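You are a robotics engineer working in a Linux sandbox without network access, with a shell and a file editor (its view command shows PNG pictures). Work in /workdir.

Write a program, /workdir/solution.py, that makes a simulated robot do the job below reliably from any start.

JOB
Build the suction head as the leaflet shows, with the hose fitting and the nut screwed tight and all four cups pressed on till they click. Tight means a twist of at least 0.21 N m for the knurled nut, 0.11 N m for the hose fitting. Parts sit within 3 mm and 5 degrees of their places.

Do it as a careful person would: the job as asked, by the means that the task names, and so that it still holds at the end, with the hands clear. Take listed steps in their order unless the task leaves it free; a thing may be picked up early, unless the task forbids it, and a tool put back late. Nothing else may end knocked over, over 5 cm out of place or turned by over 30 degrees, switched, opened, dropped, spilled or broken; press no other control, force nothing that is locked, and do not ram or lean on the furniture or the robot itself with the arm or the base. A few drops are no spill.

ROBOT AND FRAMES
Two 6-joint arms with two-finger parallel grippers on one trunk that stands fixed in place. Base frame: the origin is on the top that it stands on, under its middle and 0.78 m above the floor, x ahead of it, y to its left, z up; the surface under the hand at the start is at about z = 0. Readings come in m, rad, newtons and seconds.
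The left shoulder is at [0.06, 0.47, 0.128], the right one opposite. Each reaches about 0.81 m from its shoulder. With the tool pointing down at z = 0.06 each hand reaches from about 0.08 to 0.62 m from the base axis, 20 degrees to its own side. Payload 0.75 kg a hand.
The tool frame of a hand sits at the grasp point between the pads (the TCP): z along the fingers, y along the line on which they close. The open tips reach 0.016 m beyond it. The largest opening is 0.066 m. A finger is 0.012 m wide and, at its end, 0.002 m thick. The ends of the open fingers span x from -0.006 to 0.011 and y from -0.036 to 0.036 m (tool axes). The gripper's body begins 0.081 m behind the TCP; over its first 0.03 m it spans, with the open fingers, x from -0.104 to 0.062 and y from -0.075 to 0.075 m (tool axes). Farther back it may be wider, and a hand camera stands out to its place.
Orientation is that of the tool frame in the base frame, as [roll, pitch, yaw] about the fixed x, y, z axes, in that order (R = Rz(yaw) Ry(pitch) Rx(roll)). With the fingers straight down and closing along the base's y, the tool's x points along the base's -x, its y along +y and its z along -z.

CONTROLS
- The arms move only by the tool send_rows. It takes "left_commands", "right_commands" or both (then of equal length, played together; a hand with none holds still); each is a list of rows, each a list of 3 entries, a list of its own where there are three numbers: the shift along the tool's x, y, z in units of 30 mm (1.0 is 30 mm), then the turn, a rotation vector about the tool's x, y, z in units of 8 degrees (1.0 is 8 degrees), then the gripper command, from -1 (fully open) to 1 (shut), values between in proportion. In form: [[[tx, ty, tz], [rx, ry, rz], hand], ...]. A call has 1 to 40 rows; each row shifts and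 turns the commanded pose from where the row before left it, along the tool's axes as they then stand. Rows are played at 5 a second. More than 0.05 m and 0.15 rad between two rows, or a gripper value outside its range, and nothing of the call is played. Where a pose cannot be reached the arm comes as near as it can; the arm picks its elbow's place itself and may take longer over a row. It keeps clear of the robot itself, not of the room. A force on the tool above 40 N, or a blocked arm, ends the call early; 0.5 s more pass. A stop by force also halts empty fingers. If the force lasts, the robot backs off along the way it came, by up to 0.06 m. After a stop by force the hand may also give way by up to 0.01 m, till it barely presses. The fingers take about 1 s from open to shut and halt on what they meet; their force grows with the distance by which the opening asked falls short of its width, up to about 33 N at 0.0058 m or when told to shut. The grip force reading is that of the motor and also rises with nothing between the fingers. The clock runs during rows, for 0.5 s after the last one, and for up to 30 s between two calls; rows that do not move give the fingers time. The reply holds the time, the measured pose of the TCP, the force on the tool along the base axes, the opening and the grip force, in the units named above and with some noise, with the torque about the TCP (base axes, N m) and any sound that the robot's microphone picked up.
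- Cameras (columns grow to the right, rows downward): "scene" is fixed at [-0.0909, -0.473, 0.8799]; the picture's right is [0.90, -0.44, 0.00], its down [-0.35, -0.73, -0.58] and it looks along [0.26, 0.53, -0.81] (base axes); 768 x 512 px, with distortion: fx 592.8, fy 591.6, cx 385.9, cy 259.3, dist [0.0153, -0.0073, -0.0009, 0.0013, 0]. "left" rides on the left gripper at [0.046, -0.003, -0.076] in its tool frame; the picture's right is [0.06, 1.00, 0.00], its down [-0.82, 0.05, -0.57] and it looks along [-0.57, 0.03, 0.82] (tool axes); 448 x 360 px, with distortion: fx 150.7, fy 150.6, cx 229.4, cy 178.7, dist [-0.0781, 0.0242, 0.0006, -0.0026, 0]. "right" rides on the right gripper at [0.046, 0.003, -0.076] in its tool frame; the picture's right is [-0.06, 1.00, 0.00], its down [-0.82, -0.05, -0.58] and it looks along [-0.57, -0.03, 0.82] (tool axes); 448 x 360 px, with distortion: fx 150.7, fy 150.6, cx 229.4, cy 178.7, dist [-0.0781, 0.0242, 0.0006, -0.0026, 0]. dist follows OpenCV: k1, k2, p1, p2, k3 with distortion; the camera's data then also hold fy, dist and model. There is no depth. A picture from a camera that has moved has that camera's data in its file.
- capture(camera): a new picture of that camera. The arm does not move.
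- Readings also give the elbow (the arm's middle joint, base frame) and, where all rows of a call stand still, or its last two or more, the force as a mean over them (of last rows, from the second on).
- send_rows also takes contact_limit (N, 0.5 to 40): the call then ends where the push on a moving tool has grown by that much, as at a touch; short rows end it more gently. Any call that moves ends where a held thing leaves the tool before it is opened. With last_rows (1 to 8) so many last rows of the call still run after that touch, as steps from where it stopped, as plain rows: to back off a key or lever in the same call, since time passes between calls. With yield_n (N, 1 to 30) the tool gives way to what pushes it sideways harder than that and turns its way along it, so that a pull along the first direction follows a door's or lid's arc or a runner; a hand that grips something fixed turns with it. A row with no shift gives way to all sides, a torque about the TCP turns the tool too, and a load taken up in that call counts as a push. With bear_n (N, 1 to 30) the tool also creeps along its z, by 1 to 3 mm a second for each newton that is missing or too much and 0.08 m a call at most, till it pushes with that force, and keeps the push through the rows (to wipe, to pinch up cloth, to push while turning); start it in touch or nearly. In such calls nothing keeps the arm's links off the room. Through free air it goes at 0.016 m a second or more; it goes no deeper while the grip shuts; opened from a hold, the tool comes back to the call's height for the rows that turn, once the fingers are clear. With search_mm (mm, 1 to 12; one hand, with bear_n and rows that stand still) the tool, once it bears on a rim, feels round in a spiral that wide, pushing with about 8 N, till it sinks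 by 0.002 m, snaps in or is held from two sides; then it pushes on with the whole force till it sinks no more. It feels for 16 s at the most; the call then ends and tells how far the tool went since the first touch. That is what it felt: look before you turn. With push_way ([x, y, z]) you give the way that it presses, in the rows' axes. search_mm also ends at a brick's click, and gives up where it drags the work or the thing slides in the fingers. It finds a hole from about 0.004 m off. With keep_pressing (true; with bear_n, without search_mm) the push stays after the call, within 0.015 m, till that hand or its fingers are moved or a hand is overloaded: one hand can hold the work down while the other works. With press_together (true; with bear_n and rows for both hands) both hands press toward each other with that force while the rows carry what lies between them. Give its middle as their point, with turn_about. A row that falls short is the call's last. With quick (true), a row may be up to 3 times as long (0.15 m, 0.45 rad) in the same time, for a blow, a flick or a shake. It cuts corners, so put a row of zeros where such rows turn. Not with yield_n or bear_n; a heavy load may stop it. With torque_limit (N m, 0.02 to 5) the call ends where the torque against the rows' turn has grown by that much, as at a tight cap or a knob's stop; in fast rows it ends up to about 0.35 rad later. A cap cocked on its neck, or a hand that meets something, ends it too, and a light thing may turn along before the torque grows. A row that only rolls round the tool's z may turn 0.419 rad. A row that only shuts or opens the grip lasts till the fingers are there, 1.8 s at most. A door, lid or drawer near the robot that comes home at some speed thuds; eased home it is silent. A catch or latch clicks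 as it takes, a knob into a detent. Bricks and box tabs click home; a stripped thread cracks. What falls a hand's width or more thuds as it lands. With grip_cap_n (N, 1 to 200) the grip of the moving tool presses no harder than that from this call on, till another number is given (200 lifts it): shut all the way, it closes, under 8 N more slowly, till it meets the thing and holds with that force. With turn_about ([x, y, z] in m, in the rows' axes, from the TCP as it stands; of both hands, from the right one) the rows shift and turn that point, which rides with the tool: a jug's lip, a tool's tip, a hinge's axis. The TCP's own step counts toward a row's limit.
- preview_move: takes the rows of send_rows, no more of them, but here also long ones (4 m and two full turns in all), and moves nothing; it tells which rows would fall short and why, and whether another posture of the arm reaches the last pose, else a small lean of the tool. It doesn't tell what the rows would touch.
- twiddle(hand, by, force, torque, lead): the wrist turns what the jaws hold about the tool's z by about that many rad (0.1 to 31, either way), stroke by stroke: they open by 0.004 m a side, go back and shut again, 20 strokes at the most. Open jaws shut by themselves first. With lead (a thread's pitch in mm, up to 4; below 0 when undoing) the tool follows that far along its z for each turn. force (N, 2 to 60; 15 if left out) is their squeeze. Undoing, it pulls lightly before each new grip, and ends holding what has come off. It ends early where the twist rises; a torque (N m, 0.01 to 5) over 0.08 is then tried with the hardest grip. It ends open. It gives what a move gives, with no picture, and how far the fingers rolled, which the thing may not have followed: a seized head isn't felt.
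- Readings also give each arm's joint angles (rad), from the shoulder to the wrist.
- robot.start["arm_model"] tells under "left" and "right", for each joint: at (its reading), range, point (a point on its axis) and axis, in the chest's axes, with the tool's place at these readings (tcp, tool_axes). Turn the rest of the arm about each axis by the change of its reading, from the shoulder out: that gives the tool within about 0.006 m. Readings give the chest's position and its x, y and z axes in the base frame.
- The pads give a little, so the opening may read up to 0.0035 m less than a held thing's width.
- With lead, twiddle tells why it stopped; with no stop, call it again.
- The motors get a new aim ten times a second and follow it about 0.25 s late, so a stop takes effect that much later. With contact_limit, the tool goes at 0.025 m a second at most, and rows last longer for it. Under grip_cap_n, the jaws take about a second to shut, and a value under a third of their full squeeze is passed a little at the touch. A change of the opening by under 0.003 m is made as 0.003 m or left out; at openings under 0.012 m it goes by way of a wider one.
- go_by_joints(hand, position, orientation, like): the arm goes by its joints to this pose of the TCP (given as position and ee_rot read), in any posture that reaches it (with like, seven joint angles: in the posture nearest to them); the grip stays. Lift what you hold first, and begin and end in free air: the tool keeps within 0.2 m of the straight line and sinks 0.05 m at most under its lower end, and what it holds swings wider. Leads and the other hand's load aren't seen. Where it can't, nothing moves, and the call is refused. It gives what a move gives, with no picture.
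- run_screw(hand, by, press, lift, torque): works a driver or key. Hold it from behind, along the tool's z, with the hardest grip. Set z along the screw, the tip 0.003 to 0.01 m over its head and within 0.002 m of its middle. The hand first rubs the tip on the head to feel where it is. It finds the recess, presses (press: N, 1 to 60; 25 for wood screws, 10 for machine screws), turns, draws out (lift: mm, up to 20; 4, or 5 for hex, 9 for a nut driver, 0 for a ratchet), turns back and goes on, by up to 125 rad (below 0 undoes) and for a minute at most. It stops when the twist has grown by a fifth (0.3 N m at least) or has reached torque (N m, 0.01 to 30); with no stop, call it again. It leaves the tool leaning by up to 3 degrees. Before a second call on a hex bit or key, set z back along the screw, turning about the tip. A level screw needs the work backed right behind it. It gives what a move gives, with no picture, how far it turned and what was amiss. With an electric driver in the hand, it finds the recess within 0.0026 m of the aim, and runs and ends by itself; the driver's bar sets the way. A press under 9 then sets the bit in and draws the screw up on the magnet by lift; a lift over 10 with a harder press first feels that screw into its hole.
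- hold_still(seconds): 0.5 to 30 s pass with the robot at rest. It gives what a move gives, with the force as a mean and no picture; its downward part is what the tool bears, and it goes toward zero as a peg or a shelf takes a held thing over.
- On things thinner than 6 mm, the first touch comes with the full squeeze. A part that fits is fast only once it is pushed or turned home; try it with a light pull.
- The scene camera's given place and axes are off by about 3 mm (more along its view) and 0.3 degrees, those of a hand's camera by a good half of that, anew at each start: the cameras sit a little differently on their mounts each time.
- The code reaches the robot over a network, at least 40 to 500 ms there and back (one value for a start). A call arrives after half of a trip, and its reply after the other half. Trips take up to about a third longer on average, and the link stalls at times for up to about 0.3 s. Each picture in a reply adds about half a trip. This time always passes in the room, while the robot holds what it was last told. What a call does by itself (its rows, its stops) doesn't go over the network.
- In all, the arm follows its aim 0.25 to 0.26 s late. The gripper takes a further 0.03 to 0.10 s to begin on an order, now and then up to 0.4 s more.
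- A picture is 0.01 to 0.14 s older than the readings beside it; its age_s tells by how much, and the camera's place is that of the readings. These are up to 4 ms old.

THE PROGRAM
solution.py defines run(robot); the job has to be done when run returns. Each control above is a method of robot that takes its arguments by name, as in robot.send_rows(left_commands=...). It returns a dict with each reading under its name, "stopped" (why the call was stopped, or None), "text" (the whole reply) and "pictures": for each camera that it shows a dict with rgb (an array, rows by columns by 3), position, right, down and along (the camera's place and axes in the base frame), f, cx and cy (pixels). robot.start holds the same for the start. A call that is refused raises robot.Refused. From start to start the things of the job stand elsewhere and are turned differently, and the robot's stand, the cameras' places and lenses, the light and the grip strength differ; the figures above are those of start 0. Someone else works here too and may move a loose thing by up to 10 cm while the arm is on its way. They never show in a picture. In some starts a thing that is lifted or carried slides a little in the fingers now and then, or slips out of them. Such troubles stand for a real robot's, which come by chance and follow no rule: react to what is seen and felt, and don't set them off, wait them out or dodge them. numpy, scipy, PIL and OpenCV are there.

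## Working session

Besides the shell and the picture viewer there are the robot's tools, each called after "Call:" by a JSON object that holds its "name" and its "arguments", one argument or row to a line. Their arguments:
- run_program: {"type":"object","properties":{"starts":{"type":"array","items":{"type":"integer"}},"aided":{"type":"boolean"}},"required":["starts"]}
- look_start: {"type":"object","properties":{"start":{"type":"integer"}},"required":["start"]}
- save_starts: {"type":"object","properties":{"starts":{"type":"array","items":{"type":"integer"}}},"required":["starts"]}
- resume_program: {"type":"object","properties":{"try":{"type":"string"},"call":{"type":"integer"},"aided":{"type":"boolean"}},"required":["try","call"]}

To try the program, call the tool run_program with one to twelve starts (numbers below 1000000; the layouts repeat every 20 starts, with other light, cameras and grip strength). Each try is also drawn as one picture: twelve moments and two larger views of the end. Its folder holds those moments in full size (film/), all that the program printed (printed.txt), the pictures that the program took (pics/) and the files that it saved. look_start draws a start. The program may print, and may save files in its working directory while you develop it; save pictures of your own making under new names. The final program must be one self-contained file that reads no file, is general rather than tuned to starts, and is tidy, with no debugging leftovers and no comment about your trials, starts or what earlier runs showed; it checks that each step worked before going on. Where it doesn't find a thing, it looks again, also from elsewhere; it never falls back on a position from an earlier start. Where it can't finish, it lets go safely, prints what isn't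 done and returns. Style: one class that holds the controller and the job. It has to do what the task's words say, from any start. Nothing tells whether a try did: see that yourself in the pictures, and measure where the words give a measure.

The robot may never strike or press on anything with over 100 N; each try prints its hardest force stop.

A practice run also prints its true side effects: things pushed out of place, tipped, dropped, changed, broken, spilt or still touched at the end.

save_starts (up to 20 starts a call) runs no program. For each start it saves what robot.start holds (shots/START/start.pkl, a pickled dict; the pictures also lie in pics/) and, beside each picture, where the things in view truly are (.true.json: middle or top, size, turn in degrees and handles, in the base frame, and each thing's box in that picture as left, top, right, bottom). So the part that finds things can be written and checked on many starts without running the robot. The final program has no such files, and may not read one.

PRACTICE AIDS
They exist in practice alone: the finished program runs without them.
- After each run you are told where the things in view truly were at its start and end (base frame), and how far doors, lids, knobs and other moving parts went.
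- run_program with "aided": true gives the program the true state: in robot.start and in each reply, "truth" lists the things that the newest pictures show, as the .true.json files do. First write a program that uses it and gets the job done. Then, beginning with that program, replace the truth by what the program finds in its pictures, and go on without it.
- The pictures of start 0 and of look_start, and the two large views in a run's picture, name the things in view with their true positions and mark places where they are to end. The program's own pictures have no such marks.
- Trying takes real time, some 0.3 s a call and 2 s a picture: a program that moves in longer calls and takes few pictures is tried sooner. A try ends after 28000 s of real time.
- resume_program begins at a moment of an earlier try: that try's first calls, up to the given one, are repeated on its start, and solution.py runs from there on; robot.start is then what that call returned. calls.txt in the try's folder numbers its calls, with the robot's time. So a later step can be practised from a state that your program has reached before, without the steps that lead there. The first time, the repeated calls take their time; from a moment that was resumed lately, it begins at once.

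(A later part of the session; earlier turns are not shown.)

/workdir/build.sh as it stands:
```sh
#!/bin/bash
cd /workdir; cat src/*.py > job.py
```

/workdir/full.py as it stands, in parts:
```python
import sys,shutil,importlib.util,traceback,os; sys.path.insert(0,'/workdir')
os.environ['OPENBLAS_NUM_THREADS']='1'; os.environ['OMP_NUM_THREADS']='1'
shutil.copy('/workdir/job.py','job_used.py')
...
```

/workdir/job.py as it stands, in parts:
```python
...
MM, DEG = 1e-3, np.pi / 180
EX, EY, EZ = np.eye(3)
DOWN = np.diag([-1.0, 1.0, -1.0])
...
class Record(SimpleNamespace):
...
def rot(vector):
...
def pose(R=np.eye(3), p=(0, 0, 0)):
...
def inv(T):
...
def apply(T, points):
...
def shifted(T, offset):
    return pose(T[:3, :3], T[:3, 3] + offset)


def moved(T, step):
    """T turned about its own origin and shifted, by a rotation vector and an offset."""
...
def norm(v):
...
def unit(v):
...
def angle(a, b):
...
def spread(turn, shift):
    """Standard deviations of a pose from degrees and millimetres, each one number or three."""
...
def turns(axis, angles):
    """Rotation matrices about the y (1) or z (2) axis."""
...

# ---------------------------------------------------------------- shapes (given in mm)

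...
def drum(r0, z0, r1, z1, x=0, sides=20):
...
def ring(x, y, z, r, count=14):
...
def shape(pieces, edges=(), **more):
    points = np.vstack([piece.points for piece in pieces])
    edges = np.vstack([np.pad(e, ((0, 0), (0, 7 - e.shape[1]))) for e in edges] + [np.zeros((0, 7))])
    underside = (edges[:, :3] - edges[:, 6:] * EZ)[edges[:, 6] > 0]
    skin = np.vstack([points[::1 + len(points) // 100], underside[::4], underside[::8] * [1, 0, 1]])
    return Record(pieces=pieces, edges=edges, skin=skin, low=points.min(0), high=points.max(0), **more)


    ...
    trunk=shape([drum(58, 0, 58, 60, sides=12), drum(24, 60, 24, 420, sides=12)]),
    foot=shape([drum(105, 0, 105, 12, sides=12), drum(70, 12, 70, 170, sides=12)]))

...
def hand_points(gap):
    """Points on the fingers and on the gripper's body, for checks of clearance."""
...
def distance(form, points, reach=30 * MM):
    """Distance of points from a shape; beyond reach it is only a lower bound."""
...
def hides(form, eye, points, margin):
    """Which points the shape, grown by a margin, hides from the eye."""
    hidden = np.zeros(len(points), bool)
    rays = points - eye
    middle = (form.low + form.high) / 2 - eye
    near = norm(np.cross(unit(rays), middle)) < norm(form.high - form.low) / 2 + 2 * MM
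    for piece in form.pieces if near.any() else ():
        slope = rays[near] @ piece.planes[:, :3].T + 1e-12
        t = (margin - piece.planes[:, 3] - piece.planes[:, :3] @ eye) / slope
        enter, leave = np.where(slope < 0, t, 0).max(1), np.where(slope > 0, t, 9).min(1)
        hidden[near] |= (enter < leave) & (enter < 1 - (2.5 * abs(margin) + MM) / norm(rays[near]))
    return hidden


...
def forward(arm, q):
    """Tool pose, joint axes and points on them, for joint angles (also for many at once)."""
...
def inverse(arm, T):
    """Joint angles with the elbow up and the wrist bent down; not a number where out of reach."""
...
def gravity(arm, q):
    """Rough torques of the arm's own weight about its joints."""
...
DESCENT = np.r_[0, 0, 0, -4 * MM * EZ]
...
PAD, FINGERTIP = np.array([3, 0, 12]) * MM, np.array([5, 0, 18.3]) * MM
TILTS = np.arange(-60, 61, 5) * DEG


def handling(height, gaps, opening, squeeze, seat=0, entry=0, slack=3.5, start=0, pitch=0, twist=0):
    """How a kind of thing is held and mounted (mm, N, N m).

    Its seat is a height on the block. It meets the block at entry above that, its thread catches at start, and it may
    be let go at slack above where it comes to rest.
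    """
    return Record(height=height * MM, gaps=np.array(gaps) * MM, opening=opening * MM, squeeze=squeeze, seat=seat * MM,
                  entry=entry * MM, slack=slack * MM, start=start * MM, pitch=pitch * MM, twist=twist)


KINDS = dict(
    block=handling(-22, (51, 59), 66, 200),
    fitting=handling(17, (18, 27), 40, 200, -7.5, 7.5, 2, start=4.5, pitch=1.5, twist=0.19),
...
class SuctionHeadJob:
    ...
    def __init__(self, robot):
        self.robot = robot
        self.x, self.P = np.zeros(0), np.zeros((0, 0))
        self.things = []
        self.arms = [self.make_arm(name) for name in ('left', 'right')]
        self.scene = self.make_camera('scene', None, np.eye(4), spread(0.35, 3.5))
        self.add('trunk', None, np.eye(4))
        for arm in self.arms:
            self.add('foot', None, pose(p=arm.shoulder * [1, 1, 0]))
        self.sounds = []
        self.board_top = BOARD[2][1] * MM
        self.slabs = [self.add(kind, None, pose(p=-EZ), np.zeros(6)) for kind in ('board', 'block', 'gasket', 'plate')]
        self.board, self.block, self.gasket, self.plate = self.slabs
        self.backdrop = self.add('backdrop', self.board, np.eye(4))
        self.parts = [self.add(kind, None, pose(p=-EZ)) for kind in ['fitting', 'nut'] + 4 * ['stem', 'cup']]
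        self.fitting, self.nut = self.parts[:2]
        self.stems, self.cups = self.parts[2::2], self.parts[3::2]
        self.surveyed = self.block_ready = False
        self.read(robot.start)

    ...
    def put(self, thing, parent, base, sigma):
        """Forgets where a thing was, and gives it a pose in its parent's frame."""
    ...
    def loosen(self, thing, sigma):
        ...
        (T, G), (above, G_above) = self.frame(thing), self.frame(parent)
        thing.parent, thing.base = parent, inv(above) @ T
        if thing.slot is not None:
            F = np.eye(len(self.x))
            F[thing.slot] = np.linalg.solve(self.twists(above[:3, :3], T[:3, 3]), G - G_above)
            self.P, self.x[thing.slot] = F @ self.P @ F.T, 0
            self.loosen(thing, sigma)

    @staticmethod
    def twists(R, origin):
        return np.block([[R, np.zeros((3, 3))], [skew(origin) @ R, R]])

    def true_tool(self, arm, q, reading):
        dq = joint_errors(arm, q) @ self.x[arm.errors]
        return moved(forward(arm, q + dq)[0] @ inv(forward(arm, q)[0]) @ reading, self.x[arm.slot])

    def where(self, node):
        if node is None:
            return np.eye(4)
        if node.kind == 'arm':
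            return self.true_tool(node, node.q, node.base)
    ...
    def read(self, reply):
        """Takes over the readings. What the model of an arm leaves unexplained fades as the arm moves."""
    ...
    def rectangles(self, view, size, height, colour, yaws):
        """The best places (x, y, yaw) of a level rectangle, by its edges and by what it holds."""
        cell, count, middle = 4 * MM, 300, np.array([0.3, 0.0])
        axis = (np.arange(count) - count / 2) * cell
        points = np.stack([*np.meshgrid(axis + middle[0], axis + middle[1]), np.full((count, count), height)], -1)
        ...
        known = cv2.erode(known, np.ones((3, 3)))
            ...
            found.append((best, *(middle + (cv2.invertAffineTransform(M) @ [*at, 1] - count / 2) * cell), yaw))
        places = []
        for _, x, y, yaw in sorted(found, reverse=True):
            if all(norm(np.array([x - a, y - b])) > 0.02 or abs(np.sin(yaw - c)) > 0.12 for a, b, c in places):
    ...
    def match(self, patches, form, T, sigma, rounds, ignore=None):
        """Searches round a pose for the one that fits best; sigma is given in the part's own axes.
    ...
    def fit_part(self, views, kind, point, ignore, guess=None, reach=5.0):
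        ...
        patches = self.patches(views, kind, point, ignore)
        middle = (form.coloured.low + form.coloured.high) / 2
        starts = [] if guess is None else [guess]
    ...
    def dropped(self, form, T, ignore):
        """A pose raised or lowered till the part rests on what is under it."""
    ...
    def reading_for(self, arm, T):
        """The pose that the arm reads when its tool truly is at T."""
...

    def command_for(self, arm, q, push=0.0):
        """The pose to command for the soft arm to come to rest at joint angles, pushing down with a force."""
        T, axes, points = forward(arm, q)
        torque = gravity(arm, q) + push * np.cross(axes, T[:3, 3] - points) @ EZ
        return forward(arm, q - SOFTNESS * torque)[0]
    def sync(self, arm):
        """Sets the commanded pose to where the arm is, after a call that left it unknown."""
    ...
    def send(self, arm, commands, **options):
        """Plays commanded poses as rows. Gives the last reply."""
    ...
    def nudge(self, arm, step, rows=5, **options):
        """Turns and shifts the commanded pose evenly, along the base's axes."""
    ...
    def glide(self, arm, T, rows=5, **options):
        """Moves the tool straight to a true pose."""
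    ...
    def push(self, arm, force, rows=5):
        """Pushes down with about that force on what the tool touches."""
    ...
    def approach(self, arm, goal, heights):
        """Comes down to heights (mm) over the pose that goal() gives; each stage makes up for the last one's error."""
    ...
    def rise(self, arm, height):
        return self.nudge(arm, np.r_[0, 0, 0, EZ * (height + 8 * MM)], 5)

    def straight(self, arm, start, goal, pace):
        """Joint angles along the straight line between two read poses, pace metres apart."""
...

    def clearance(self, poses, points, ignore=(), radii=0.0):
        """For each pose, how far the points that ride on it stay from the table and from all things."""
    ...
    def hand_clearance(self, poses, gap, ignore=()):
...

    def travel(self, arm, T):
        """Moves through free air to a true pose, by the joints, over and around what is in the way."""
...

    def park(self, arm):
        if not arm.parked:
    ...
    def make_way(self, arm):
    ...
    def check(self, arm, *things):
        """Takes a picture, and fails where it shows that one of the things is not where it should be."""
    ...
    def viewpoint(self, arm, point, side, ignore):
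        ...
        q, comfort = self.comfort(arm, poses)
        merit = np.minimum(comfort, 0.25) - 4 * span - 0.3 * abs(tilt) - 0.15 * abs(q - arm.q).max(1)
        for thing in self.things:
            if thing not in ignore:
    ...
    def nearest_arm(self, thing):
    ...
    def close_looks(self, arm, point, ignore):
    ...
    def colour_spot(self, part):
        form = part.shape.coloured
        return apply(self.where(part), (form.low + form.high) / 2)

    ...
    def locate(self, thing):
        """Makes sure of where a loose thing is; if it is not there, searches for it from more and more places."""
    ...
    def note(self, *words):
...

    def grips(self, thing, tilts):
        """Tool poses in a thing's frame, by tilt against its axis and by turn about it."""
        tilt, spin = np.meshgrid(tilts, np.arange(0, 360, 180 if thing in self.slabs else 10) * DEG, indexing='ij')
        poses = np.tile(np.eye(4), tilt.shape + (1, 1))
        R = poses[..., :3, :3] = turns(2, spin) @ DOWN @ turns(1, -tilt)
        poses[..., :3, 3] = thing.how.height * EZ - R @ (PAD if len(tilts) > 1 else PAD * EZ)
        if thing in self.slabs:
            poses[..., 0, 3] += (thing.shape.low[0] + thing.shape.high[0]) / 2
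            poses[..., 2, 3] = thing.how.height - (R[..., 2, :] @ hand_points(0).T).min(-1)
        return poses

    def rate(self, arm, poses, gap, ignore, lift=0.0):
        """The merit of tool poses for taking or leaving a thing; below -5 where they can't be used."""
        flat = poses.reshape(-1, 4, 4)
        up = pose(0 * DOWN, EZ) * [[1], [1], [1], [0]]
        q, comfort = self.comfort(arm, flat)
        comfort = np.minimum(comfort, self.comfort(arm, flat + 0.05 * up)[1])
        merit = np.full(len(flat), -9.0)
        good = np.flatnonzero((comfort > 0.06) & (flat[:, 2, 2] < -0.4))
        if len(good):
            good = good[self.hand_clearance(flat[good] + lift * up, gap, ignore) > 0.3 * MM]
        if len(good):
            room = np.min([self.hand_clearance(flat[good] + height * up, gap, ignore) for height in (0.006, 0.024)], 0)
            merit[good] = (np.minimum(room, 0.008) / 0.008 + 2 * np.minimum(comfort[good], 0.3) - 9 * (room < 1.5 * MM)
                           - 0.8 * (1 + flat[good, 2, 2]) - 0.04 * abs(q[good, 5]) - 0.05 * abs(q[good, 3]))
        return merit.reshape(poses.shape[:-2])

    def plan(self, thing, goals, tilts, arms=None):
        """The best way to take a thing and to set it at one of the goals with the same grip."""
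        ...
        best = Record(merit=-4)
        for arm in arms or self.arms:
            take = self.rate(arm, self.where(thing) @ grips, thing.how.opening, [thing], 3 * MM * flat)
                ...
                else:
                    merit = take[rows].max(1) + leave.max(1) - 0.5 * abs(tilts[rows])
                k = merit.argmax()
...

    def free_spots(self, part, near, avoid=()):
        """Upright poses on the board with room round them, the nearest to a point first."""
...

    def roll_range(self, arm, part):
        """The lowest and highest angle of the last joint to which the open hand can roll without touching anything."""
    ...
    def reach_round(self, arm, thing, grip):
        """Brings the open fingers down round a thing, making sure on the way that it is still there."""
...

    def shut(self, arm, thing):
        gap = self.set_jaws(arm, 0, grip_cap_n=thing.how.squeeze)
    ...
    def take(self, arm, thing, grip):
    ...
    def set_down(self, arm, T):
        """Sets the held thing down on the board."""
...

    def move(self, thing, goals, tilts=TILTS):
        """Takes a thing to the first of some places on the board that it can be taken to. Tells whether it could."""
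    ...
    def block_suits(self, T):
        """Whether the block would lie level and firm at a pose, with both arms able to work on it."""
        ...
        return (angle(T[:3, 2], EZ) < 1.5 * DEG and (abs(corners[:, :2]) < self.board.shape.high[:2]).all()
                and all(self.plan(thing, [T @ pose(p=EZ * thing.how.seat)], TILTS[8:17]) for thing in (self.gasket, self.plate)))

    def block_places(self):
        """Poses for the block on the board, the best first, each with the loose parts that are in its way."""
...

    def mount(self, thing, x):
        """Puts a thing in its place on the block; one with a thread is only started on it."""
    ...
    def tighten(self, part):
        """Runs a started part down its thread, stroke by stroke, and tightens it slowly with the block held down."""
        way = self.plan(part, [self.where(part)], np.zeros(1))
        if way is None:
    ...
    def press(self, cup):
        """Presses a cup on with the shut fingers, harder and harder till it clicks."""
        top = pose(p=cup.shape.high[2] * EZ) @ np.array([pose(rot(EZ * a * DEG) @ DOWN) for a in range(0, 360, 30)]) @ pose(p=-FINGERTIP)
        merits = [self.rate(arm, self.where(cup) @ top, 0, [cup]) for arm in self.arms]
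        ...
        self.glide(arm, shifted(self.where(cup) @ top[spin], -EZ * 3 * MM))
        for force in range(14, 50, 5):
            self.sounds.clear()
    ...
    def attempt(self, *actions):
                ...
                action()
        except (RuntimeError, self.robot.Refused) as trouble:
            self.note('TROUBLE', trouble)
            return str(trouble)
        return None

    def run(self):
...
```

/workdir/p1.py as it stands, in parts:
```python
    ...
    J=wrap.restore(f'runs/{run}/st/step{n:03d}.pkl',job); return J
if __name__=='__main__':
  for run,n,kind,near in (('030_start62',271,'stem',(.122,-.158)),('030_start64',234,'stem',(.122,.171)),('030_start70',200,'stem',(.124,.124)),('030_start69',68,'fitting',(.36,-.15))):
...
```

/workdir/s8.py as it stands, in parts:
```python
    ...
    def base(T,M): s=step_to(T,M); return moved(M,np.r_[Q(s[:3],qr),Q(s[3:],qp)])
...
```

```bash
cd /workdir; cat > tl.py <<'E'
import re,glob,sys,numpy as np
np.set_printoptions(precision=1,suppress=True,linewidth=200)
num=lambda s:[float(x) for x in re.findall(r'-?\d+\.?\d*(?:e-?\d+)?',s)]
allr={}
for d in sorted(glob.glob(f'runs/{sys.argv[1]}_start*')):
    seq=[];L=open(d+'/log.txt').read().split('\n')
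    def flush():
        if len(seq)>1:
            kind=seq[0][1]; tr=np.array([s[2] for s in seq]); es=np.array([s[3] for s in seq])
            allr.setdefault(kind,[]).append((tr,es))
            if abs(tr[-1]-tr[0]).max()>3 or abs(tr[-1]).max()>4: print(d[-2:],seq[0][0],kind,'truth',*tr[[0,1,-1]],'est',*es[[0,-1]],[s[4] for s in seq][-1])
        seq.clear()
    for i,l in enumerate(L):
        if '] take ' in l: flush()
        m=re.match(r'\[(\d+) .*truth (\w+) \[(.*)\] tilt',l)
        if m and 'load' in L[i-1]:
            p=L[i-1].split('load')[1]
            e=num(p.split('[')[1])[:3] if 'turn' in p else [0,0,0]
            seq.append((m.group(1),m.group(2),num(m.group(3)),e,p.split('[')[0].split(' ',2)[-1]))
    flush()
for k,v in allr.items():
    tr=np.array([a[-1] for a,b in v]); es=np.array([b[-1] for a,b in v])
    print(k,len(v),'truth mean',tr.mean(0),'sd',tr.std(0),'est mean',es.mean(0),'sd',es.std(0),'resid sd',(tr-es).std(0))
E
python3 tl.py 030 | cut -c1-200
```

```text
60 278 stem truth [ 0.9 -0.3  0.6] [-0.6 -0.5  7. ] [ 0.2 -0.3  6.8] est [ 0.7  0.4 -1.8] [-1.1  0.   1.9] 0.49 turn -5.9 
61 549 cup truth [-3.1 -3.6  1.9] [ 0.4 -0.5  0.6] [ 0.7 -0.4 -0.8] est [-0.9 -0.2  2.8] [-0.9  0.  -0.3] 0.51 turn -2.2 
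62 50 fitting truth [ 2.   1.2 -2.1] [-2.7 -2.2  0.1] [-2.3 -2.5 -0. ] est [ 1.8 -0.   2. ] [-2.8 -0.2  2.3] 0.33 turn -1.1 
63 532 cup truth [-4.  -2.8 -0. ] [-0.5  0.4  0.6] [-0.3 -0.2  0.1] est [-0.7 -0.3  1.5] [-1.8 -0.   2. ] 0.65 turn -0.6 
64 49 fitting truth [ 0.6 -5.   0.2] [ 5.  -3.1  2.8] [ 4.8 -3.2  2.1] est [ 0.5 -0.3  2. ] [ 1.  -0.2  0.2] 0.27 turn 0.0 
64 76 fitting truth [ 2.5  4.5 -0.5] [-0.   1.5  0.8] [0.1 0.5 1.4] est [-1.4 -0.3  1.3] [-1.4 -0.4  1.5] 0.51 turn -1.2 
65 531 cup truth [0.4 2.8 0.6] [-0.4 -0.2  2.3] [ 0.6 -0.3  1.7] est [-2.4  0.3  5.5] [-0.3  0.2  0.8] 0.69 turn -0.3 
65 593 cup truth [3.5 0.3 0.6] [-0.2  0.3  1.1] [-0.1  0.6  0.2] est [-1.3 -0.3  3. ] [ 0.5 -0.3  0.1] 0.67 turn 0.7 
67 49 fitting truth [ 2.2 -1.2  1.7] [-1.5  0.5  3.6] [-1.9 -0.1  4.1] est [ 0.1 -0.1 -0.2] [-2.6 -0.2  4.6] 0.44 turn 0.9 
68 240 stem truth [-0.3 -0.9  0.8] [-0.9 -0.1 10.3] [-1.  -0.  10.6] est [ 0.2 -0.  -2.9] [-1.9 -0.2  5.4] 0.53 turn -5.5 
68 516 cup truth [-0.6 -0.2  0.7] [ 0.2 -1.1 -2.4] [-0.1 -0.9 -2.7] est [-0.6 -0.1  3.6] [ 0.3  0.1 -2.7] 0.83 turn -0.3 
68 579 cup truth [1.5 2.5 0. ] [ 0.5 -0.8  1.2] [ 0.4 -1.2  0.9] est [-0.8 -0.1  1.1] [ 0.3 -0.3 -0.8] 0.71 turn 1.0 
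70 49 fitting truth [ 1.2  5.2 -0.6] [-1.8 -0.6  0.8] [-1.7 -0.9  1.3] est [ 3.6 -0.3 -1.7] [ 0.8 -0.3  2.3] 0.44 turn 2.9 
fitting 19 truth mean [ 0.2 -0.5  1.1] sd [1.6 1.1 1. ] est mean [-1.3 -0.2  2.1] sd [1.5 0.2 1.5] resid sd [1.4 1.1 1.5]
gasket 9 truth mean [-0.2  0.2  1.3] sd [0.4 0.5 0.4] est mean [0. 0. 0.] sd [0. 0. 0.] resid sd [0.4 0.5 0.4]
stem 40 truth mean [-0.   0.1  1.5] sd [0.7 0.9 1.8] est mean [-2.1 -0.   1.8] sd [1.2 0.2 2.1] resid sd [1.  0.9 2.3]
plate 5 truth mean [ 0.3 -0.3  0.4] sd [0.7 0.3 0.4] est mean [0. 0. 0.] sd [0. 0. 0.] resid sd [0.7 0.3 0.4]
nut 5 truth mean [-0.3 -0.3  0.9] sd [0.7 0.4 0.4] est mean [-0.8 -0.1  1.3] sd [3.  0.1 3.6] resid sd [2.6 0.4 3.3]
cup 20 truth mean [ 0.1 -0.3  0. ] sd [0.6 0.6 1.2] est mean [-0.9 -0.1  0.9] sd [1.4 0.2 1.8] resid sd [1.4 0.6 1.4]
block 16 truth mean [ 1.4  0.9 -0.2] sd [0.6 0.6 0.4] est mean [0. 0. 0.] sd [0. 0. 0.] resid sd [0.6 0.6 0.4]
```

```bash
cd /workdir; cp -r src src_030; python3 - <<'E'
import re
def sub(f,a,b,n=1):
    s=open('src/'+f).read(); assert s.count(a)>=1,(f,a); open('src/'+f,'w').write(s.replace(a,b) if n==0 else s.replace(a,b,n))
def between(f,a,b,new):
    s=open('src/'+f).read(); i=s.index(a); j=s.index(b,i) if b else len(s); open('src/'+f,'w').write(s[:i]+new+s[j:])
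sub('a_head.py',"foot=shape([drum(105, 0, 105, 12, sides=12), drum(70, 12, 70, 170, sides=12)]))","foot=shape([drum(107, 0, 107, 160, sides=12), drum(107, 160, 70, 225, sides=12)]))")
sub('a_head.py','''# ---------------------------------------------------------------- shapes''','''def pointing(tilts, spins):
    """Tool poses by tilt against the vertical and by turn about it."""
    tilt, spin = np.meshgrid(tilts, spins, indexing='ij')
    poses = np.tile(np.eye(4), tilt.shape + (1, 1))
    poses[..., :3, :3] = turns(2, spin) @ DOWN @ turns(1, -tilt)
    return poses


# ---------------------------------------------------------------- shapes''')
sub('a_head.py','''    return pose(T[:3, :3], T[:3, 3] + offset)''','''    T = T.copy()
    T[..., :3, 3] += offset
    return T''')
sub('a_head.py',"low=points.min(0), high=points.max(0), **more)","low=points.min(0), high=points.max(0),\n                  middle=(points.min(0) + points.max(0)) / 2, **more)")
sub('a_head.py',"    middle = (form.low + form.high) / 2 - eye\n    near = norm(np.cross(unit(rays), middle))","    near = norm(np.cross(unit(rays), form.middle - eye))")
sub('b_core.py',"TILTS = np.arange(-60, 61, 5) * DEG","NO_TILT, SLIGHT_TILTS = np.zeros(1), np.arange(-20, 21, 5) * DEG\nTILTS, ALL_TILTS = np.arange(-60, 61, 5) * DEG, np.arange(-180, 180, 10) * DEG\nNOWHERE = pose(p=-EZ)")
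sub('b_core.py',"start=0, pitch=0, twist=0):","start=0, pitch=0, twist=0, weight=0):")
sub('b_core.py',"pitch=pitch * MM, twist=twist)","pitch=pitch * MM, twist=twist, weight=weight)")
sub('b_core.py',"block=handling(-22, (51, 59), 66, 200),","block=handling(-22, (51, 59), 66, 200, weight=6),")
sub('b_core.py',"pose(p=-EZ), ","NOWHERE, ",0)
sub('b_core.py',"pose(p=-EZ))","NOWHERE)",0)
sub('b_core.py',"        self.sounds = []\n","        self.sounds, self.target, self.bad_poses = [], NOWHERE, []\n")
sub('c_parts.py',"        middle = (form.low + form.high) / 2\n","        middle = form.middle\n")
sub('c_parts.py',"middle = (form.coloured.low + form.coloured.high) / 2","middle = form.coloured.middle")
sub('e_look.py',"""        form = part.shape.coloured
        return apply(self.where(part), (form.low + form.high) / 2)""","""        return apply(self.where(part), part.shape.coloured.middle)""")
sub('e_look.py',"0.15 * abs(q - arm.q).max(1)\n","0.15 * abs(q - arm.q).max(1) - self.doubt(poses)\n")
sub('d_move.py',"torque = gravity(arm, q) + push * np.cross","torque = gravity(arm, q) + (push - self.load(arm)) * np.cross")
sub('d_move.py',"    def command_for(",'''    @staticmethod
    def load(arm):
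        return 0 if arm.held is None else arm.held.how.weight

    def command_for(''')
sub('d_move.py',"EZ * (height + 8 * MM)], 5)","EZ * (height + (8 + 3 * self.load(arm)) * MM)], 5 + self.load(arm))")
between('d_move.py',"    def straight(","    def clearance(","")
between('d_move.py',"    def travel(","    def park(",'''    def doubt(self, poses):
        """How near tool poses are to those at which something went wrong."""
        return sum(np.exp(-(norm(poses[..., :3, 3] - T[:3, 3]) / 0.06) ** 2
                          - ((poses[..., :3, :3] - T[:3, :3]) ** 2).sum((-1, -2)) / 0.6) for T in self.bad_poses)

    def route(self, arm, goal, offsets):
        """Joint angles on a way to a read pose: straight out by an offset, on by the joints, and straight in."""
        pace = 0.5 if self.load(arm) else 1
        out, back = (inverse(arm, np.array([shifted(T, offset * k)
                                            for k in np.linspace(0, 1, 2 + int(norm(offset) / 0.022 / pace))]))
                     for T, offset in zip((arm.base, goal), offsets))
        ends = np.vstack([out[1:], back])
        if not ((ends > arm.limits[:, 0]) & (ends < arm.limits[:, 1])).all():
            return None
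        fine = np.linspace(out[-1], back[-1], 200)
        poses = forward(arm, fine)[0]
        turn = norm(np.diff(poses[:, :3, :3], axis=0).reshape(-1, 9)) / np.sqrt(2)
        rows = np.r_[0, np.cumsum(np.maximum(norm(np.diff(poses[:, :3, 3], axis=0)) / 0.04, turn / 0.13))] / pace
        middle = fine[np.searchsorted(rows, np.linspace(0, rows[-1], int(rows[-1]) + 2)[1:-1])]
        path = np.vstack([arm.q, out[1:], middle, back[::-1]])
        path = path[np.r_[abs(np.diff(path, axis=0)).max(1) > 1e-6, True]]
        return path if abs(np.diff(path, axis=0)).max(initial=0) < 1.5 else None

    def spare_room(self, arm, path):
        """By how much the hand and its load keep more room on a way than they need; less will do near its ends."""
        dense = np.vstack([np.linspace(a, b, 3, endpoint=False) for a, b in zip(path, path[1:])] + [path[-1:]])
        poses = forward(arm, dense)[0] @ inv(arm.base) @ self.where(arm)
        room, points = self.hand_clearance(poses, max(arm.gap, arm.asked)), np.zeros((1, 3))
        if arm.held is not None:
            points = apply(self.between(arm, arm.held), arm.held.shape.skin)
            room = np.minimum(room, self.clearance(poses, points))
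        track = apply(poses, points)
        from_ends = np.minimum(*(norm(track - end).max(1) for end in track[[0, -1]]))
        needed = np.minimum((18 + 3 * self.load(arm)) * MM, min(room[0], room[-1]) - 3 * MM + 0.3 * from_ends)
        return (room - needed).min()

    def best_route(self, arm, goal):
        """A way over what stands between the hand and a read pose; failing that, one of many ways round it."""
        ends = np.array([arm.base[:3, 3], goal[:3, 3]])
        over = [np.maximum(height - ends[:, 2:], 0) * EZ + inward * unit((arm.shoulder - ends) * [1, 0.5, 0])
                for height, inward in ((0, 0), (0.08, 0), (0.12, 0), (0.16, 0.04), (0.2, 0.1), (0.24, 0.18))]
        around = np.random.default_rng(len(self.bad_poses)).uniform([-0.05, -0.1, 0], [0.15, 0.1, 0.14], (80, 2, 3))
        best = -0.01, None
        for k, offsets in enumerate(over + list(around)):
            path = self.route(arm, goal, offsets)
            spare = -1 if path is None else self.spare_room(arm, path)
            if spare > best[0]:
                best = spare, path
            if best[0] >= (0 if k < len(over) - 1 else -4 * MM):
                break
        if best[1] is None:
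            raise RuntimeError(f'no free way for the {arm.name} arm')
        self.note('route', k, best[0] * 1000) if k > 4 else None
        return best[1]

    def travel(self, arm, T):
        """Moves through free air to a true pose. Under a heavy load the joints' friction may stop it on the way."""
        self.target = T
        for _ in range(5 if self.load(arm) else 1):
            if not arm.synced:
                self.sync(arm)
            path = self.best_route(arm, self.reading_for(arm, T))
            arm.offset, arm.parked = DESCENT, False
            if not self.send(arm, [self.command_for(arm, q) for q in [*path[1:], path[-1]]])['cut']:
                return
        raise RuntimeError(f'the {arm.name} arm was stopped on its way')

''')
between('f_plan.py',"    def grips(","    def plan(",'''    def grips(self, thing, tilts):
        """Tool poses in a thing's frame, by tilt against its axis and by turn about it."""
        poses = pointing(tilts, np.arange(0, 360, 180 if thing in self.slabs else 10) * DEG)
        R = poses[..., :3, :3]
        poses[..., :3, 3] = thing.how.height * EZ - R @ (PAD if len(tilts) > 1 else PAD * EZ)
        if thing in self.slabs:
            poses[..., 0, 3] += thing.shape.middle[0]
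            poses[..., 2, 3] = thing.how.height - (R[..., 2, :] @ hand_points(0).T).min(-1)
        return poses

    def rate(self, arm, poses, gap, ignore, lift=0.0):
        """The merit of tool poses for taking or leaving a thing; below -5 where they can't be used."""
        flat = poses.reshape(-1, 4, 4)
        q, comfort = self.comfort(arm, flat)
        comfort = np.minimum(comfort, self.comfort(arm, shifted(flat, 0.05 * EZ))[1])
        merit = np.full(len(flat), -9.0)
        good = np.flatnonzero((comfort > 0.06) & (flat[:, 2, 2] < -0.4))
        if len(good):
            good = good[self.hand_clearance(shifted(flat[good], lift * EZ), gap, ignore) > 0.3 * MM]
        if len(good):
            room = np.min([self.hand_clearance(shifted(flat[good], z * EZ), gap, ignore) for z in (0.006, 0.024, 0.045)], 0)
            merit[good] = (np.minimum(room, 0.008) / 0.008 + 2 * np.minimum(comfort[good], 0.3) - 9 * (room < 1.5 * MM)
                           - 0.8 * (1 + flat[good, 2, 2]) - 0.04 * abs(q[good, 5]) - 0.05 * abs(q[good, 3])
                           - 1.5 * np.tanh(0.7 * self.doubt(flat[good])))
        return merit.reshape(poses.shape[:-2])

''')
sub('f_plan.py',"def plan(self, thing, goals, tilts, arms=None):","def plan(self, thing, goals, tilts):")
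sub('f_plan.py',"for arm in arms or self.arms:","for arm in self.arms:")
sub('f_plan.py',"- 0.5 * abs(tilts[rows])","- 0.5 * abs(tilts[rows]) * (tilts is TILTS)")
between('f_plan.py',"    def free_spots(","    def roll_range(",'''    def plan_if(self, supposed, T, thing, goals, tilts):
        """The plan that there would be if something lay at another pose."""
        base, supposed.base = supposed.base, inv(self.where(supposed.parent)) @ T
        if supposed.slot is not None:
            supposed.base = moved(supposed.base, -self.x[supposed.slot])
        way = self.plan(thing, goals, tilts)
        supposed.base = base
        return way

    def gap_between(self, part, form, T):
        """How far a part is from a shape at a pose."""
        return distance(form, apply(inv(T) @ self.where(part), part.shape.skin), 0.1).min()

    def loose_parts(self):
        return [part for part in self.parts if not part.lost and part.seat is None]

    def upright(self, part):
        return angle(self.where(part)[:3, 2], EZ) < 8 * DEG

    def free_spots(self, part, near, avoid=None):
        """Upright poses on the board with room round them, the nearest to a point first; avoid is a shape and its pose."""
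        xs, ys = np.meshgrid(np.arange(-0.105, 0.11, 0.015), np.arange(-0.3, 0.31, 0.015))
        poses = self.where(self.board) @ np.array([pose(p=[x, y, self.board_top]) for x, y in zip(xs.flat, ys.flat)])
        points = np.vstack([ring(0, 0, z, r, 12)[:, :3] for z, r in ((7, 14), (7, 28), (18, 28))])
        poses = poses[self.clearance(poses, points, [part]) > 5 * MM]
        if avoid:
            poses = poses[distance(avoid[0], apply(inv(avoid[1]), poses[:, :3, 3]), 0.1) > 0.05]
        chosen = []
        for T in poses[np.argsort(norm(poses[:, :3, 3] - near))]:
            if all(norm(T[:3, 3] - other[:3, 3]) > 0.04 for other in chosen):
                chosen.append(T)
        return chosen[:16]

    def plan_touch(self, thing, tilts, offset=np.zeros(3)):
        """The best way to set the shut fingertips on a thing's top and to move them on by an offset."""
        T = self.where(thing)
        plumb = apply(T, thing.shape.middle) + np.outer(np.arange(0, 0.04, 0.25 * MM), EZ)
        top = plumb[np.argmax(distance(thing.shape, apply(inv(T), plumb)) > 0)]
        poses = shifted(pointing(tilts, np.arange(0, 360, 30) * DEG) @ pose(p=-FINGERTIP), top).reshape(-1, 4, 4)
        merits = np.array([np.minimum(*(self.rate(arm, at, 0, [thing], 2 * MM) for at in (poses, shifted(poses, offset))))
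                           for arm in self.arms])
        side, k = np.unravel_index(merits.argmax(), merits.shape)
        return Record(arm=self.arms[side], grip=inv(T) @ poses[k]) if merits.max() > -5 else None

''')
sub('f_plan.py',"    def shut(self",'''    def touch(self, arm, thing, grip):
        """Brings the shut fingertips down on a thing."""
        def goal():
            return self.where(thing) @ grip

        self.make_way(arm)
        arm.asked = 30 * MM
        self.travel(arm, shifted(goal(), EZ * 0.03))
        self.check(arm, self.block, thing)
        arm.asked = 0
        self.approach(arm, goal, (18, 10, 5, 2))
        self.glide(arm, shifted(goal(), -EZ * 3 * MM))

    def shut(self''')
between('f_plan.py',"    def move(",None,'''    def move(self, thing, goals, tilts):
        """Takes a thing to the first of some places on the board that it can be taken to. Tells whether it could."""
        for first in range(0, len(goals), 4):
            way = self.plan(thing, goals[first:first + 4], tilts)
            if way:
                self.note('move', thing.kind, way.arm.name, way.merit, way.tilt / DEG, way.goal[:3, 3] * 1000)
                self.take(way.arm, thing, way.grip)
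                self.set_down(way.arm, way.goal)
                return True
        return False

    def stand_up(self, part, spots):
        """Stands a part up at one of some spots, or lays it there such that this can be done next. Tells whether it could."""
        if self.move(part, spots, TILTS):
            return True
        lying = [self.dropped(part.shape, T @ pose(rot(EZ * yaw * DEG) @ rot(EY * 90 * DEG)) @ pose(p=-part.shape.middle), [part])
                 for T in spots[:4] for yaw in range(0, 360, 45)]
        ways = [(self.plan_if(part, T, part, spots[:2], TILTS), T) for T in lying]
        ways = sorted(((way.merit, T) for way, T in ways if way), key=lambda item: -item[0])
        return self.move(part, [T for _, T in ways], ALL_TILTS)

    def make_room(self, thing, goals, tilts):
        """For a thing that can't be taken to its goals: takes away a part that is in the way, or draws the thing aside."""
        T = self.where(thing)
        neighbours = [part for part in self.loose_parts() if part is not thing and self.gap_between(part, thing.shape, T) < 0.06]
        for part in neighbours:
            if self.plan_if(part, NOWHERE, thing, goals, tilts) and self.clear_away(part, thing.shape, T):
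                return
        for length in (0.02, 0.035, 0.05, 0.08) if thing is not self.block else ():
            for way in range(0, 360, 30):
                offset = length * rot(EZ * way * DEG)[0]
                track = np.array([shifted(T, offset * k + 2.5 * MM * EZ) for k in np.linspace(0.2, 1, 9)])
                if (self.clearance(track, thing.shape.skin, [thing]).min() > 0
                        and self.plan_if(thing, shifted(T, 0.7 * offset), thing, goals, tilts) and self.drag(thing, offset)):
                    return
        if not any(self.clear_away(part, thing.shape, T) for part in neighbours):
            raise RuntimeError(f'the {thing.kind} cannot be taken')

    def clear_away(self, part, form, T):
        """Takes a part away from a shape at a pose. Tells whether it could."""
        self.locate(part)
        return self.stand_up(part, self.free_spots(part, self.where(part)[:3, 3], (form, T)))

    def drag(self, thing, offset):
        """Draws a thing along what it lies on, with the shut fingertips on its top. Tells whether it could."""
        way = self.plan_touch(thing, SLIGHT_TILTS[::2], offset)
        if way:
            self.note('drag', thing.kind, way.arm.name, offset * 1000)
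            self.touch(way.arm, thing, way.grip)
            self.push(way.arm, 3)
            self.nudge(way.arm, np.r_[0, 0, 0, offset + 4 * MM * unit(offset)], 12)
            self.rise(way.arm, 0.04)
            thing.base = shifted(thing.base, offset @ self.where(thing.parent)[:3, :3] * (1 if thing in self.slabs else 0.6))
            if thing in self.slabs:
                self.loosen(thing, spread([1, 1, 5], [6, 6, 1]))
        return bool(way)
''')
sub('g_job.py',"TILTS[8:17]","SLIGHT_TILTS",0)
between('g_job.py',"        places = []\n        for T in poses:","    def mount(",'''        places, now = [], self.where(self.block)
        for T in poses:
            in_way = [part for part in self.loose_parts()
                      if self.gap_between(part, self.block.shape, T) < (0.012 if self.upright(part) else 0.03)]
            reach = max(norm((T[:3, 3] - arm.shoulder)[:2]) for arm in self.arms)
            places.append((reach + 0.07 * len(in_way) + 0.1 * abs(T[0, 0]) + 2 * max(0, 0.2 - T[0, 3])
                           + 0.02 * angle(T[:3, 0], now[:3, 0]), T, in_way))
        return [place[1:] for place in sorted(places, key=lambda place: place[0])]

    def settle_block(self):
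        """Moves the block to a level place between the arms, unless it lies at one."""
        for _ in range(8):
            self.locate(self.block)
            self.note('block at', self.where(self.block)[:3, 3] * 1000, self.where(self.block)[:2, 2] / DEG)
            self.block_ready = self.block_suits(self.where(self.block))
            if self.block_ready:
                return
            places = self.block_places()[:40]
            for T, in_way in places:
                if self.plan(self.block, [T], SLIGHT_TILTS) and self.block_suits(T):
                    if all(self.clear_away(part, self.block.shape, T) for part in in_way):
                        self.move(self.block, [T], SLIGHT_TILTS)
                        break
            else:
                self.make_room(self.block, [T for T, _ in places[:8]], SLIGHT_TILTS)
        raise RuntimeError('the block has no good place')

    def fetch(self, thing, x):
        """Takes a thing in a grip with which it can be put on the block at x. Gives the arm and the thing's seat."""
        tilts = NO_TILT if thing.how.pitch else SLIGHT_TILTS if thing in self.slabs else TILTS
        for _ in range(6):
            self.locate(thing)
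            seat, upright = self.where(self.block) @ pose(p=[x * MM, 0, thing.how.seat]), self.upright(thing)
            way = self.plan(thing, [seat], tilts) if upright or thing.kind not in ('fitting', 'nut', 'cup') else None
            if way:
                self.note('fetch', thing.kind, way.arm.name, way.merit, way.tilt / DEG)
                seat = inv(self.where(self.block)) @ way.goal
                self.take(way.arm, thing, way.grip)
                return way.arm, seat
            if thing in self.slabs:
                self.make_room(thing, [seat], tilts)
            else:
                spots = self.free_spots(thing, seat[:3, 3] if upright else (seat + self.where(thing))[:3, 3] / 2)
                if not self.stand_up(thing, spots):
                    self.make_room(thing, spots[:2], TILTS)
        raise RuntimeError(f'the {thing.kind} cannot be brought to its place')

''')
sub('g_job.py',"np.zeros(1))","NO_TILT)")
between('g_job.py',"        top = pose(p=cup.shape.high[2]","        for force in range(14",'''        way = self.plan_touch(cup, NO_TILT)
        if way is None:
            raise RuntimeError('a cup cannot be reached')
        arm = way.arm
        self.touch(arm, cup, way.grip)
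''')
sub('g_job.py',"            self.note('TROUBLE', trouble)\n","            self.note('TROUBLE', trouble)\n            self.bad_poses.append(self.target)\n")
sub('g_job.py',"except (RuntimeError, self.robot.Refused) as trouble","except (RuntimeError, ValueError, self.robot.Refused) as trouble")
E
./build.sh; python3 -c "import job"; grep -n "low + \|straight(" job.py
```

```text
(no output)
```

```bash
cd /workdir; ./build.sh; python3 -c "import job; print('ok')"; grep -n "def make_room\|def best_route\|def drag\|def plan_touch\|def doubt" job.py; cat lay.py | head -40; ls shots | head -30 | tr '\n' ' '; ls shots/0; python3 -c "
import json;d=json.load(open('shots/1/pics/000_scene.true.json')) if __import__('os').path.exists('shots/1/pics/000_scene.true.json') else None;print(d[:2] if isinstance(d,list) else d)" | cut -c1-900
```

```text
ok
1065:    def doubt(self, poses):
1101:    def best_route(self, arm, goal):
1420:    def plan_touch(self, thing, tilts, offset=np.zeros(3)):
1580:    def make_room(self, thing, goals, tilts):
1602:    def drag(self, thing, offset):
from dev import *
ims=[]
for s in range(20):
    T=truth(s); im=np.full((300,400,3),255,np.uint8)
    P=lambda x,y:(int(200-y*480),int(290-x*560*480/560))
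    cv2.circle(im,P(0,0),28,(90,90,90),1)
    for t in sorted(T,key=lambda t:'board' not in t['name']):
        n=t['name']; c=t['centre']; yaw=np.radians(t.get('turn',t.get('yaw',0)) or 0)
        sz={'suction kit board':(.66,.26,(200,180,150)),'manifold block':(.246,.056,(120,120,120)),'fibre gasket':(.204,.046,(220,60,40)),'clamp plate':(.204,.044,(40,80,220))}.get(n)
        if sz:
            e=np.array([np.cos(yaw),np.sin(yaw)]); f=np.array([-e[1],e[0]])
            pts=np.array([P(*(np.array(c[:2])+a*e*sz[0]/2+b*f*sz[1]/2)) for a,b in((1,1),(1,-1),(-1,-1),(-1,1))])
            cv2.fillConvexPoly(im,pts,sz[2])
            if 'board' in n: cv2.rectangle(im,P(c[0]-.084,c[1]+.125),P(c[0]-.056,c[1]+.291),(150,150,150),-1)
            if 'block' in n: cv2.circle(im,P(*(np.array(c[:2])+e*.107)),3,(0,0,0),-1); cv2.putText(im,'%d z%d'%(s,c[2]*1000),(5,20),0,.6,(0,0,0),2)
        col={'cup stem':((200,160,0),9),'bellows cup':((0,160,150),15),'knurled nut':((0,0,0),15),'hose fitting':((255,100,0),13)}.get(n)
        if col: cv2.circle(im,P(*c[:2]),int(col[1]*.48),col[0],-1 if not(n=='cup stem' and c[2]<.025) else 2)
    for sy in(1,-1): cv2.circle(im,P(.06,.47*sy),int(.55*480),(0,200,0),1)
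    ims.append(im[50:])
    cv2.putText(ims[-1],str(s),(5,20),0,.6,(0,0,0),2)
save('v/lay.png',grid(ims,4))
print(truth(5)[0])
for s in range(20): print(s,[(t['centre'],t.get('turn',t.get('yaw'))) for t in truth(s) if 'block' in t['name']],[t['centre'] for t in truth(s) if 'board' in t['name']])
0 1 10 11 12 13 14 15 16 17 18 19 2 3 4 5 6 7 8 9 pics
start.pkl
{'time_s': 0.0, 'things': [{'name': 'manifold block', 'centre': [0.281, -0.002, 0.037], 'size': [0.246, 0.056, 0.061], 'yaw': -116.0, 'tilt': 0, 'foot_top_z': [0.006, 0.067], 'box': [363, 235, 440, 353]}, {'name': 'fibre gasket', 'centre': [0.417, 0.107, 0.016], 'size': [0.204, 0.046, 0.003], 'yaw': -90.0, 'tilt': 0, 'foot_top_z': [0.014, 0.017], 'box': [358, 186, 445, 254]}, {'name': 'clamp plate', 'centre': [0.417, -0.143, 0.018], 'size': [0.204, 0.044, 0.008], 'yaw': -90.0, 'tilt': 0, 'foot_top_z': [0.014, 0.022], 'box': [450, 254, 509, 309]}, {'name': 'cup stem', 'centre': [0.297, 0.295, 0.034], 'size': [0.019, 0.019, 0.056], 'yaw': -4.0, 'tilt': 0, 'foot_top_z': [0.006, 0.062], 'box': [294, 195, 303, 211]}, {'name': 'cup stem', 'centre': [0.351, 0.352, 0.008], 'size': [0.019, 0.019, 0.056], 'yaw': 163.0, 'tilt': 99, 'foot_top_z': [-0.009, 0.025], 'box': [286, 170, 307, 185]}, {'name
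```

```bash
cd /workdir; cat > dry.py <<'E'
"""kinematic dry run of the whole job logic (no pictures, no physics)"""
import os; os.environ['OPENBLAS_NUM_THREADS']='1'
import sys,pickle,json,time,numpy as np,job,traceback
from job import *
cv2.setNumThreads(1)
np.set_printoptions(precision=0,suppress=True,linewidth=200)
class Rob:
    Refused=KeyError
    def __init__(s,k): s.start=pickle.load(open(f'/workdir/shots/{k}/start.pkl','rb'))
class Dry(SuctionHeadJob):
    def note(s,*a):
        if a[0] in('move','drag','TROUBLE','route','SLIP','HIT','fetch'): s.log.append(' '.join(str(round(float(x),1) if isinstance(x,float) else x) for x in a))
    def mark(s,n): s.step=n
    def command_for(s,arm,q,push=0): return forward(arm,q)[0]
    def sync(s,arm): arm.command=arm.base; arm.synced=True
    def correct(s,arm,e): pass
    def send(s,arm,cmds,**o):
        arm.offset=np.zeros(6)
        if arm.held is not None and s.slip is not None and len(cmds)>2:
            s.slip-=1
            if s.slip<0:
                s.slip=None; T=cmds[s.rng.integers(len(cmds))]; arm.command=arm.base=T; arm.q=inverse(arm,T); s.fall(arm)
        T=cmds[-1]; q=inverse(arm,T)
        if np.isnan(q).any(): raise RuntimeError('DRY nan')
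        arm.command=arm.base=T; arm.q=q
        if arm.held is None: arm.gap=arm.asked
        return {'cut':False,'stopped':None,arm.name+'_force':np.zeros(3)}
    def fall(s,arm):
        t=arm.held; arm.held=None; T=s.where(t); t.parent=s.board; t.aim=None
        if t.slot is not None: s.x[t.slot]=0
        s.scatter(t,apply(T,t.shape.middle),T); s.note('SLIP',t.kind,s.where(t)[:3,3]*1000,s.where(t)[:3,2]*10); raise RuntimeError('slip')
    def scatter(s,t,c,T=None,roll=0.06):
        for k in range(400):
            if t in s.slabs: R=rot(EZ*(np.arctan2(T[1,0],T[0,0])+s.rng.normal()*.15))
            else: R=rot(EZ*s.rng.uniform(0,7))@rot(EY*DEG*s.rng.choice(dict(stem=[92],cup=[0,73,73,180],nut=[0,90],fitting=[0,90,90,180])[t.kind]))
            P=s.dropped(t.shape,pose(R,c+np.r_[s.rng.normal(size=2)*(.005+k*.0005),0])@pose(p=-t.shape.middle),[t])
            sk=apply(P,t.shape.skin); z=sk[:,2].min()
            if z<.0075 or t in s.slabs and z<.016 and k>5:
                if s.clearance(P[None],t.shape.skin,[t])[0]>-.001 and s.clearance(shifted(P,EZ*.002)[None],np.outer(np.linspace(0,1,9),t.shape.high*EZ),[t])[0]>0: break
        d=rot(EZ*s.rng.uniform(0,7))[0]*MM
        for k in range(int(s.rng.uniform(0,roll)/MM) if t in s.parts else 0):
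            if s.clearance(shifted(P,d+EZ*.0015)[None],t.shape.skin,[t])[0]<0: break
            P=shifted(P,d)
        t.base=inv(s.where(s.board))@s.dropped(t.shape,P,[t]); t.lost=False
    def observe(s,c,v=None): return None
    def check(s,*a): pass
    def view_load(s,*a): pass
    def confirm(s,*a): return True
    def overview(s): pass
    def inspect(s,t):
        s.close_looks(s.nearest_arm(t),s.where(t)[:3,3] if t in s.slabs else s.colour_spot(t),[t]); return True
    def glide(s,arm,T,rows=5,**o): arm.offset=np.zeros(6); return super().glide(arm,T,rows)
    def shut(s,arm,t): arm.asked=0; arm.gap=t.how.gaps.mean()
    def sink(s,arm,goal,depth,entry): s.glide(arm,shifted(goal(),EZ*depth)); return 0
    def is_down(s,t): t.base=t.aim; s.x[t.slot]=0; return True
    def set_down(s,arm,T):
        t=arm.held; super().set_down(arm,T); t.base=inv(s.where(s.board))@T
    def tighten(s,p):
        way=s.plan(p,[s.where(p)],NO_TILT)
        if way is None: raise RuntimeError('cannot be reached')
        s.reach_round(way.arm,p,way.grip); lo,hi=s.roll_range(way.arm,p)
        if hi-lo<2: s.note('HIT roll range',hi-lo)
        p.fast=True; p.base=p.seat; s.rise(way.arm,.04)
    def press(s,cup):
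        way=s.plan_touch(cup,NO_TILT)
        if way is None: raise RuntimeError('cup cannot be reached')
        s.touch(way.arm,cup,way.grip); s.rise(way.arm,.03); cup.fast=True
    def make_sure(s,t): t.aim=None
def make(seed,mode):
    k=seed%20; J=Dry(Rob(k)); J.log=[]; J.rng=rng=np.random.default_rng(seed); J.slip=None
    tr=json.load(open(f'/workdir/shots/{k}/pics/000_scene.true.json'))['things']
    by=lambda n:[t for t in tr if t['name']==n]
    b=by('suction kit board')[0]; J.put(J.board,None,pose(p=[*b['centre'][:2],0]),np.zeros(6)); B=inv(J.where(J.board))
    for t,n in((J.block,'manifold block'),(J.gasket,'fibre gasket'),(J.plate,'clamp plate')):
        x=by(n)[0]; R=rot(EZ*x['yaw']*DEG); c=np.array(x['centre'])
        T=pose(R,c)@pose(p=-t.shape.middle)
        if t is J.block and x['tilt']: T=shifted(T,EZ*.001); T[:3,:3]=rot(-EY*x['tilt']*DEG)@R
        J.put(t,J.board,B@T,spread(.1,.1))
    for n,ps in(('cup stem',J.stems),('bellows cup',J.cups),('knurled nut',[J.nut]),('hose fitting',[J.fitting])):
        xs=by(n)
        for i,p in enumerate(ps):
            p.parent=J.board
            if i<len(xs) and not(mode&1 and rng.random()<.5):
                x=xs[i]; R=rot(EZ*rng.uniform(0,7))@rot(EY*x['tilt']*DEG)
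                p.base=B@J.dropped(p.shape,pose(R,x['centre'])@pose(p=-p.shape.middle),J.parts); p.lost=False
    for p in J.parts:
        if p.lost:
            for _ in range(50):
                J.scatter(p,np.array([b['centre'][0]+rng.uniform(-.17,.06),rng.uniform(-.35,.35),0]),roll=0)
                if all(o is p or o.lost or J.gap_between(p,o.shape,J.where(o))>.02 for o in J.things if o is not J.board): break
    J.surveyed=True
    if mode&2: J.slip=None
    return J
def trial(seed,mode):
    J=make(seed,mode); t0=time.process_time(); take=J.take
    def tk(arm,t,g):
        if mode&2 and J.rng.random()<.25: J.slip=J.rng.integers(0,2)
        take(arm,t,g)
    J.take=tk
    import io,contextlib; o=io.StringIO()
    with contextlib.redirect_stdout(o):
        try: J.run()
        except Exception: print(traceback.format_exc())
    return J,o.getvalue().strip(),time.process_time()-t0
if __name__=='__main__':
    mode=int(sys.argv[1])
    for seed in eval(sys.argv[2]):
        J,out,t=trial(seed,mode)
        if len(sys.argv)>3: print('\n'.join(J.log))
        tb=[l[8:] for l in J.log if l.startswith('TROUBLE') and l!='TROUBLE slip']
        cnt=lambda w:sum(l.startswith(w) for l in J.log)
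        print(seed,'ok' if 'built' in out else 'FAIL '+J.step+' '+out[-300:].split('Last')[-1],f'{t:.0f}s moves {cnt("move")} drags {cnt("drag")} routes {cnt("route")} slips {cnt("SLIP")}',{x:tb.count(x) for x in tb} or '',[l for l in J.log if 'HIT' in l] or '',flush=True)
E
(timeout 560 python3 dry.py 0 "range(0,10)" > v/d0.txt 2>&1 &) ; timeout 560 python3 dry.py 0 "range(10,20)" > v/d1.txt 2>&1; sleep 5; cat v/d0.txt v/d1.txt | cut -c1-260
```

```text
0 ok 19s moves 2 drags 0 routes 1 slips 0  
1 ok 28s moves 4 drags 0 routes 4 slips 0  
10 ok 19s moves 3 drags 0 routes 3 slips 0  
11 ok 28s moves 3 drags 0 routes 3 slips 0  
Traceback (most recent call last):
  File "/workdir/dry.py", line 108, in <module>
    J,out,t=trial(seed,mode)
            ~~~~~^^^^^^^^^^^
  File "/workdir/dry.py", line 95, in trial
    J=make(seed,mode); t0=time.process_time(); take=J.take
  File "/workdir/dry.py", line 73, in make
    b=by('suction kit board')[0]; J.put(J.board,None,pose(p=[*b['centre'][:2],0]),np.zeros(6)); B=inv(J.where(J.board))
      ~~~~~~~~~~~~~~~~~~~~~~~^^^
IndexError: list index out of range
```

```bash
cd /workdir; sleep 100; cat v/d0.txt | cut -c1-260; python3 - <<'E'
s=open('dry.py').read()
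s=s.replace("    by=lambda n:","    for c in('left','right'):\n        more=json.load(open(f'/workdir/shots/{k}/pics/000_{c}.true.json'))['things']; tr+=[m for m in more if not any(m['centre']==t['centre'] for t in tr)]\n    by=lambda n:")
open('dry.py','w').write(s)
E
(timeout 400 python3 dry.py 0 "range(12,16)" > v/d2.txt 2>&1 &) ; timeout 400 python3 dry.py 0 "range(16,20)" > v/d1.txt 2>&1; sleep 15; cat v/d2.txt v/d1.txt | cut -c1-260
```

```text
0 ok 19s moves 2 drags 0 routes 1 slips 0  
1 ok 28s moves 4 drags 0 routes 4 slips 0  
2 ok 46s moves 7 drags 0 routes 5 slips 0  
3 ok 12s moves 1 drags 0 routes 0 slips 0  
4 ok 16s moves 2 drags 0 routes 4 slips 0  
5 ok 21s moves 3 drags 0 routes 5 slips 0  
6 ok 14s moves 2 drags 0 routes 0 slips 0  
Traceback (most recent call last):
  File "/workdir/dry.py", line 110, in <module>
    J,out,t=trial(seed,mode)
            ~~~~~^^^^^^^^^^^
  File "/workdir/dry.py", line 97, in trial
    J=make(seed,mode); t0=time.process_time(); take=J.take
  File "/workdir/dry.py", line 75, in make
    b=by('suction kit board')[0]; J.put(J.board,None,pose(p=[*b['centre'][:2],0]),np.zeros(6)); B=inv(J.where(J.board))
      ~~~~~~~~~~~~~~~~~~~~~~~^^^
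IndexError: list index out of range
16 ok 20s moves 4 drags 0 routes 2 slips 0  
17 ok 15s moves 1 drags 0 routes 0 slips 0  
18 ok 14s moves 3 drags 0 routes 4 slips 0  
19 ok 39s moves 8 drags 0 routes 8 slips 0  
```

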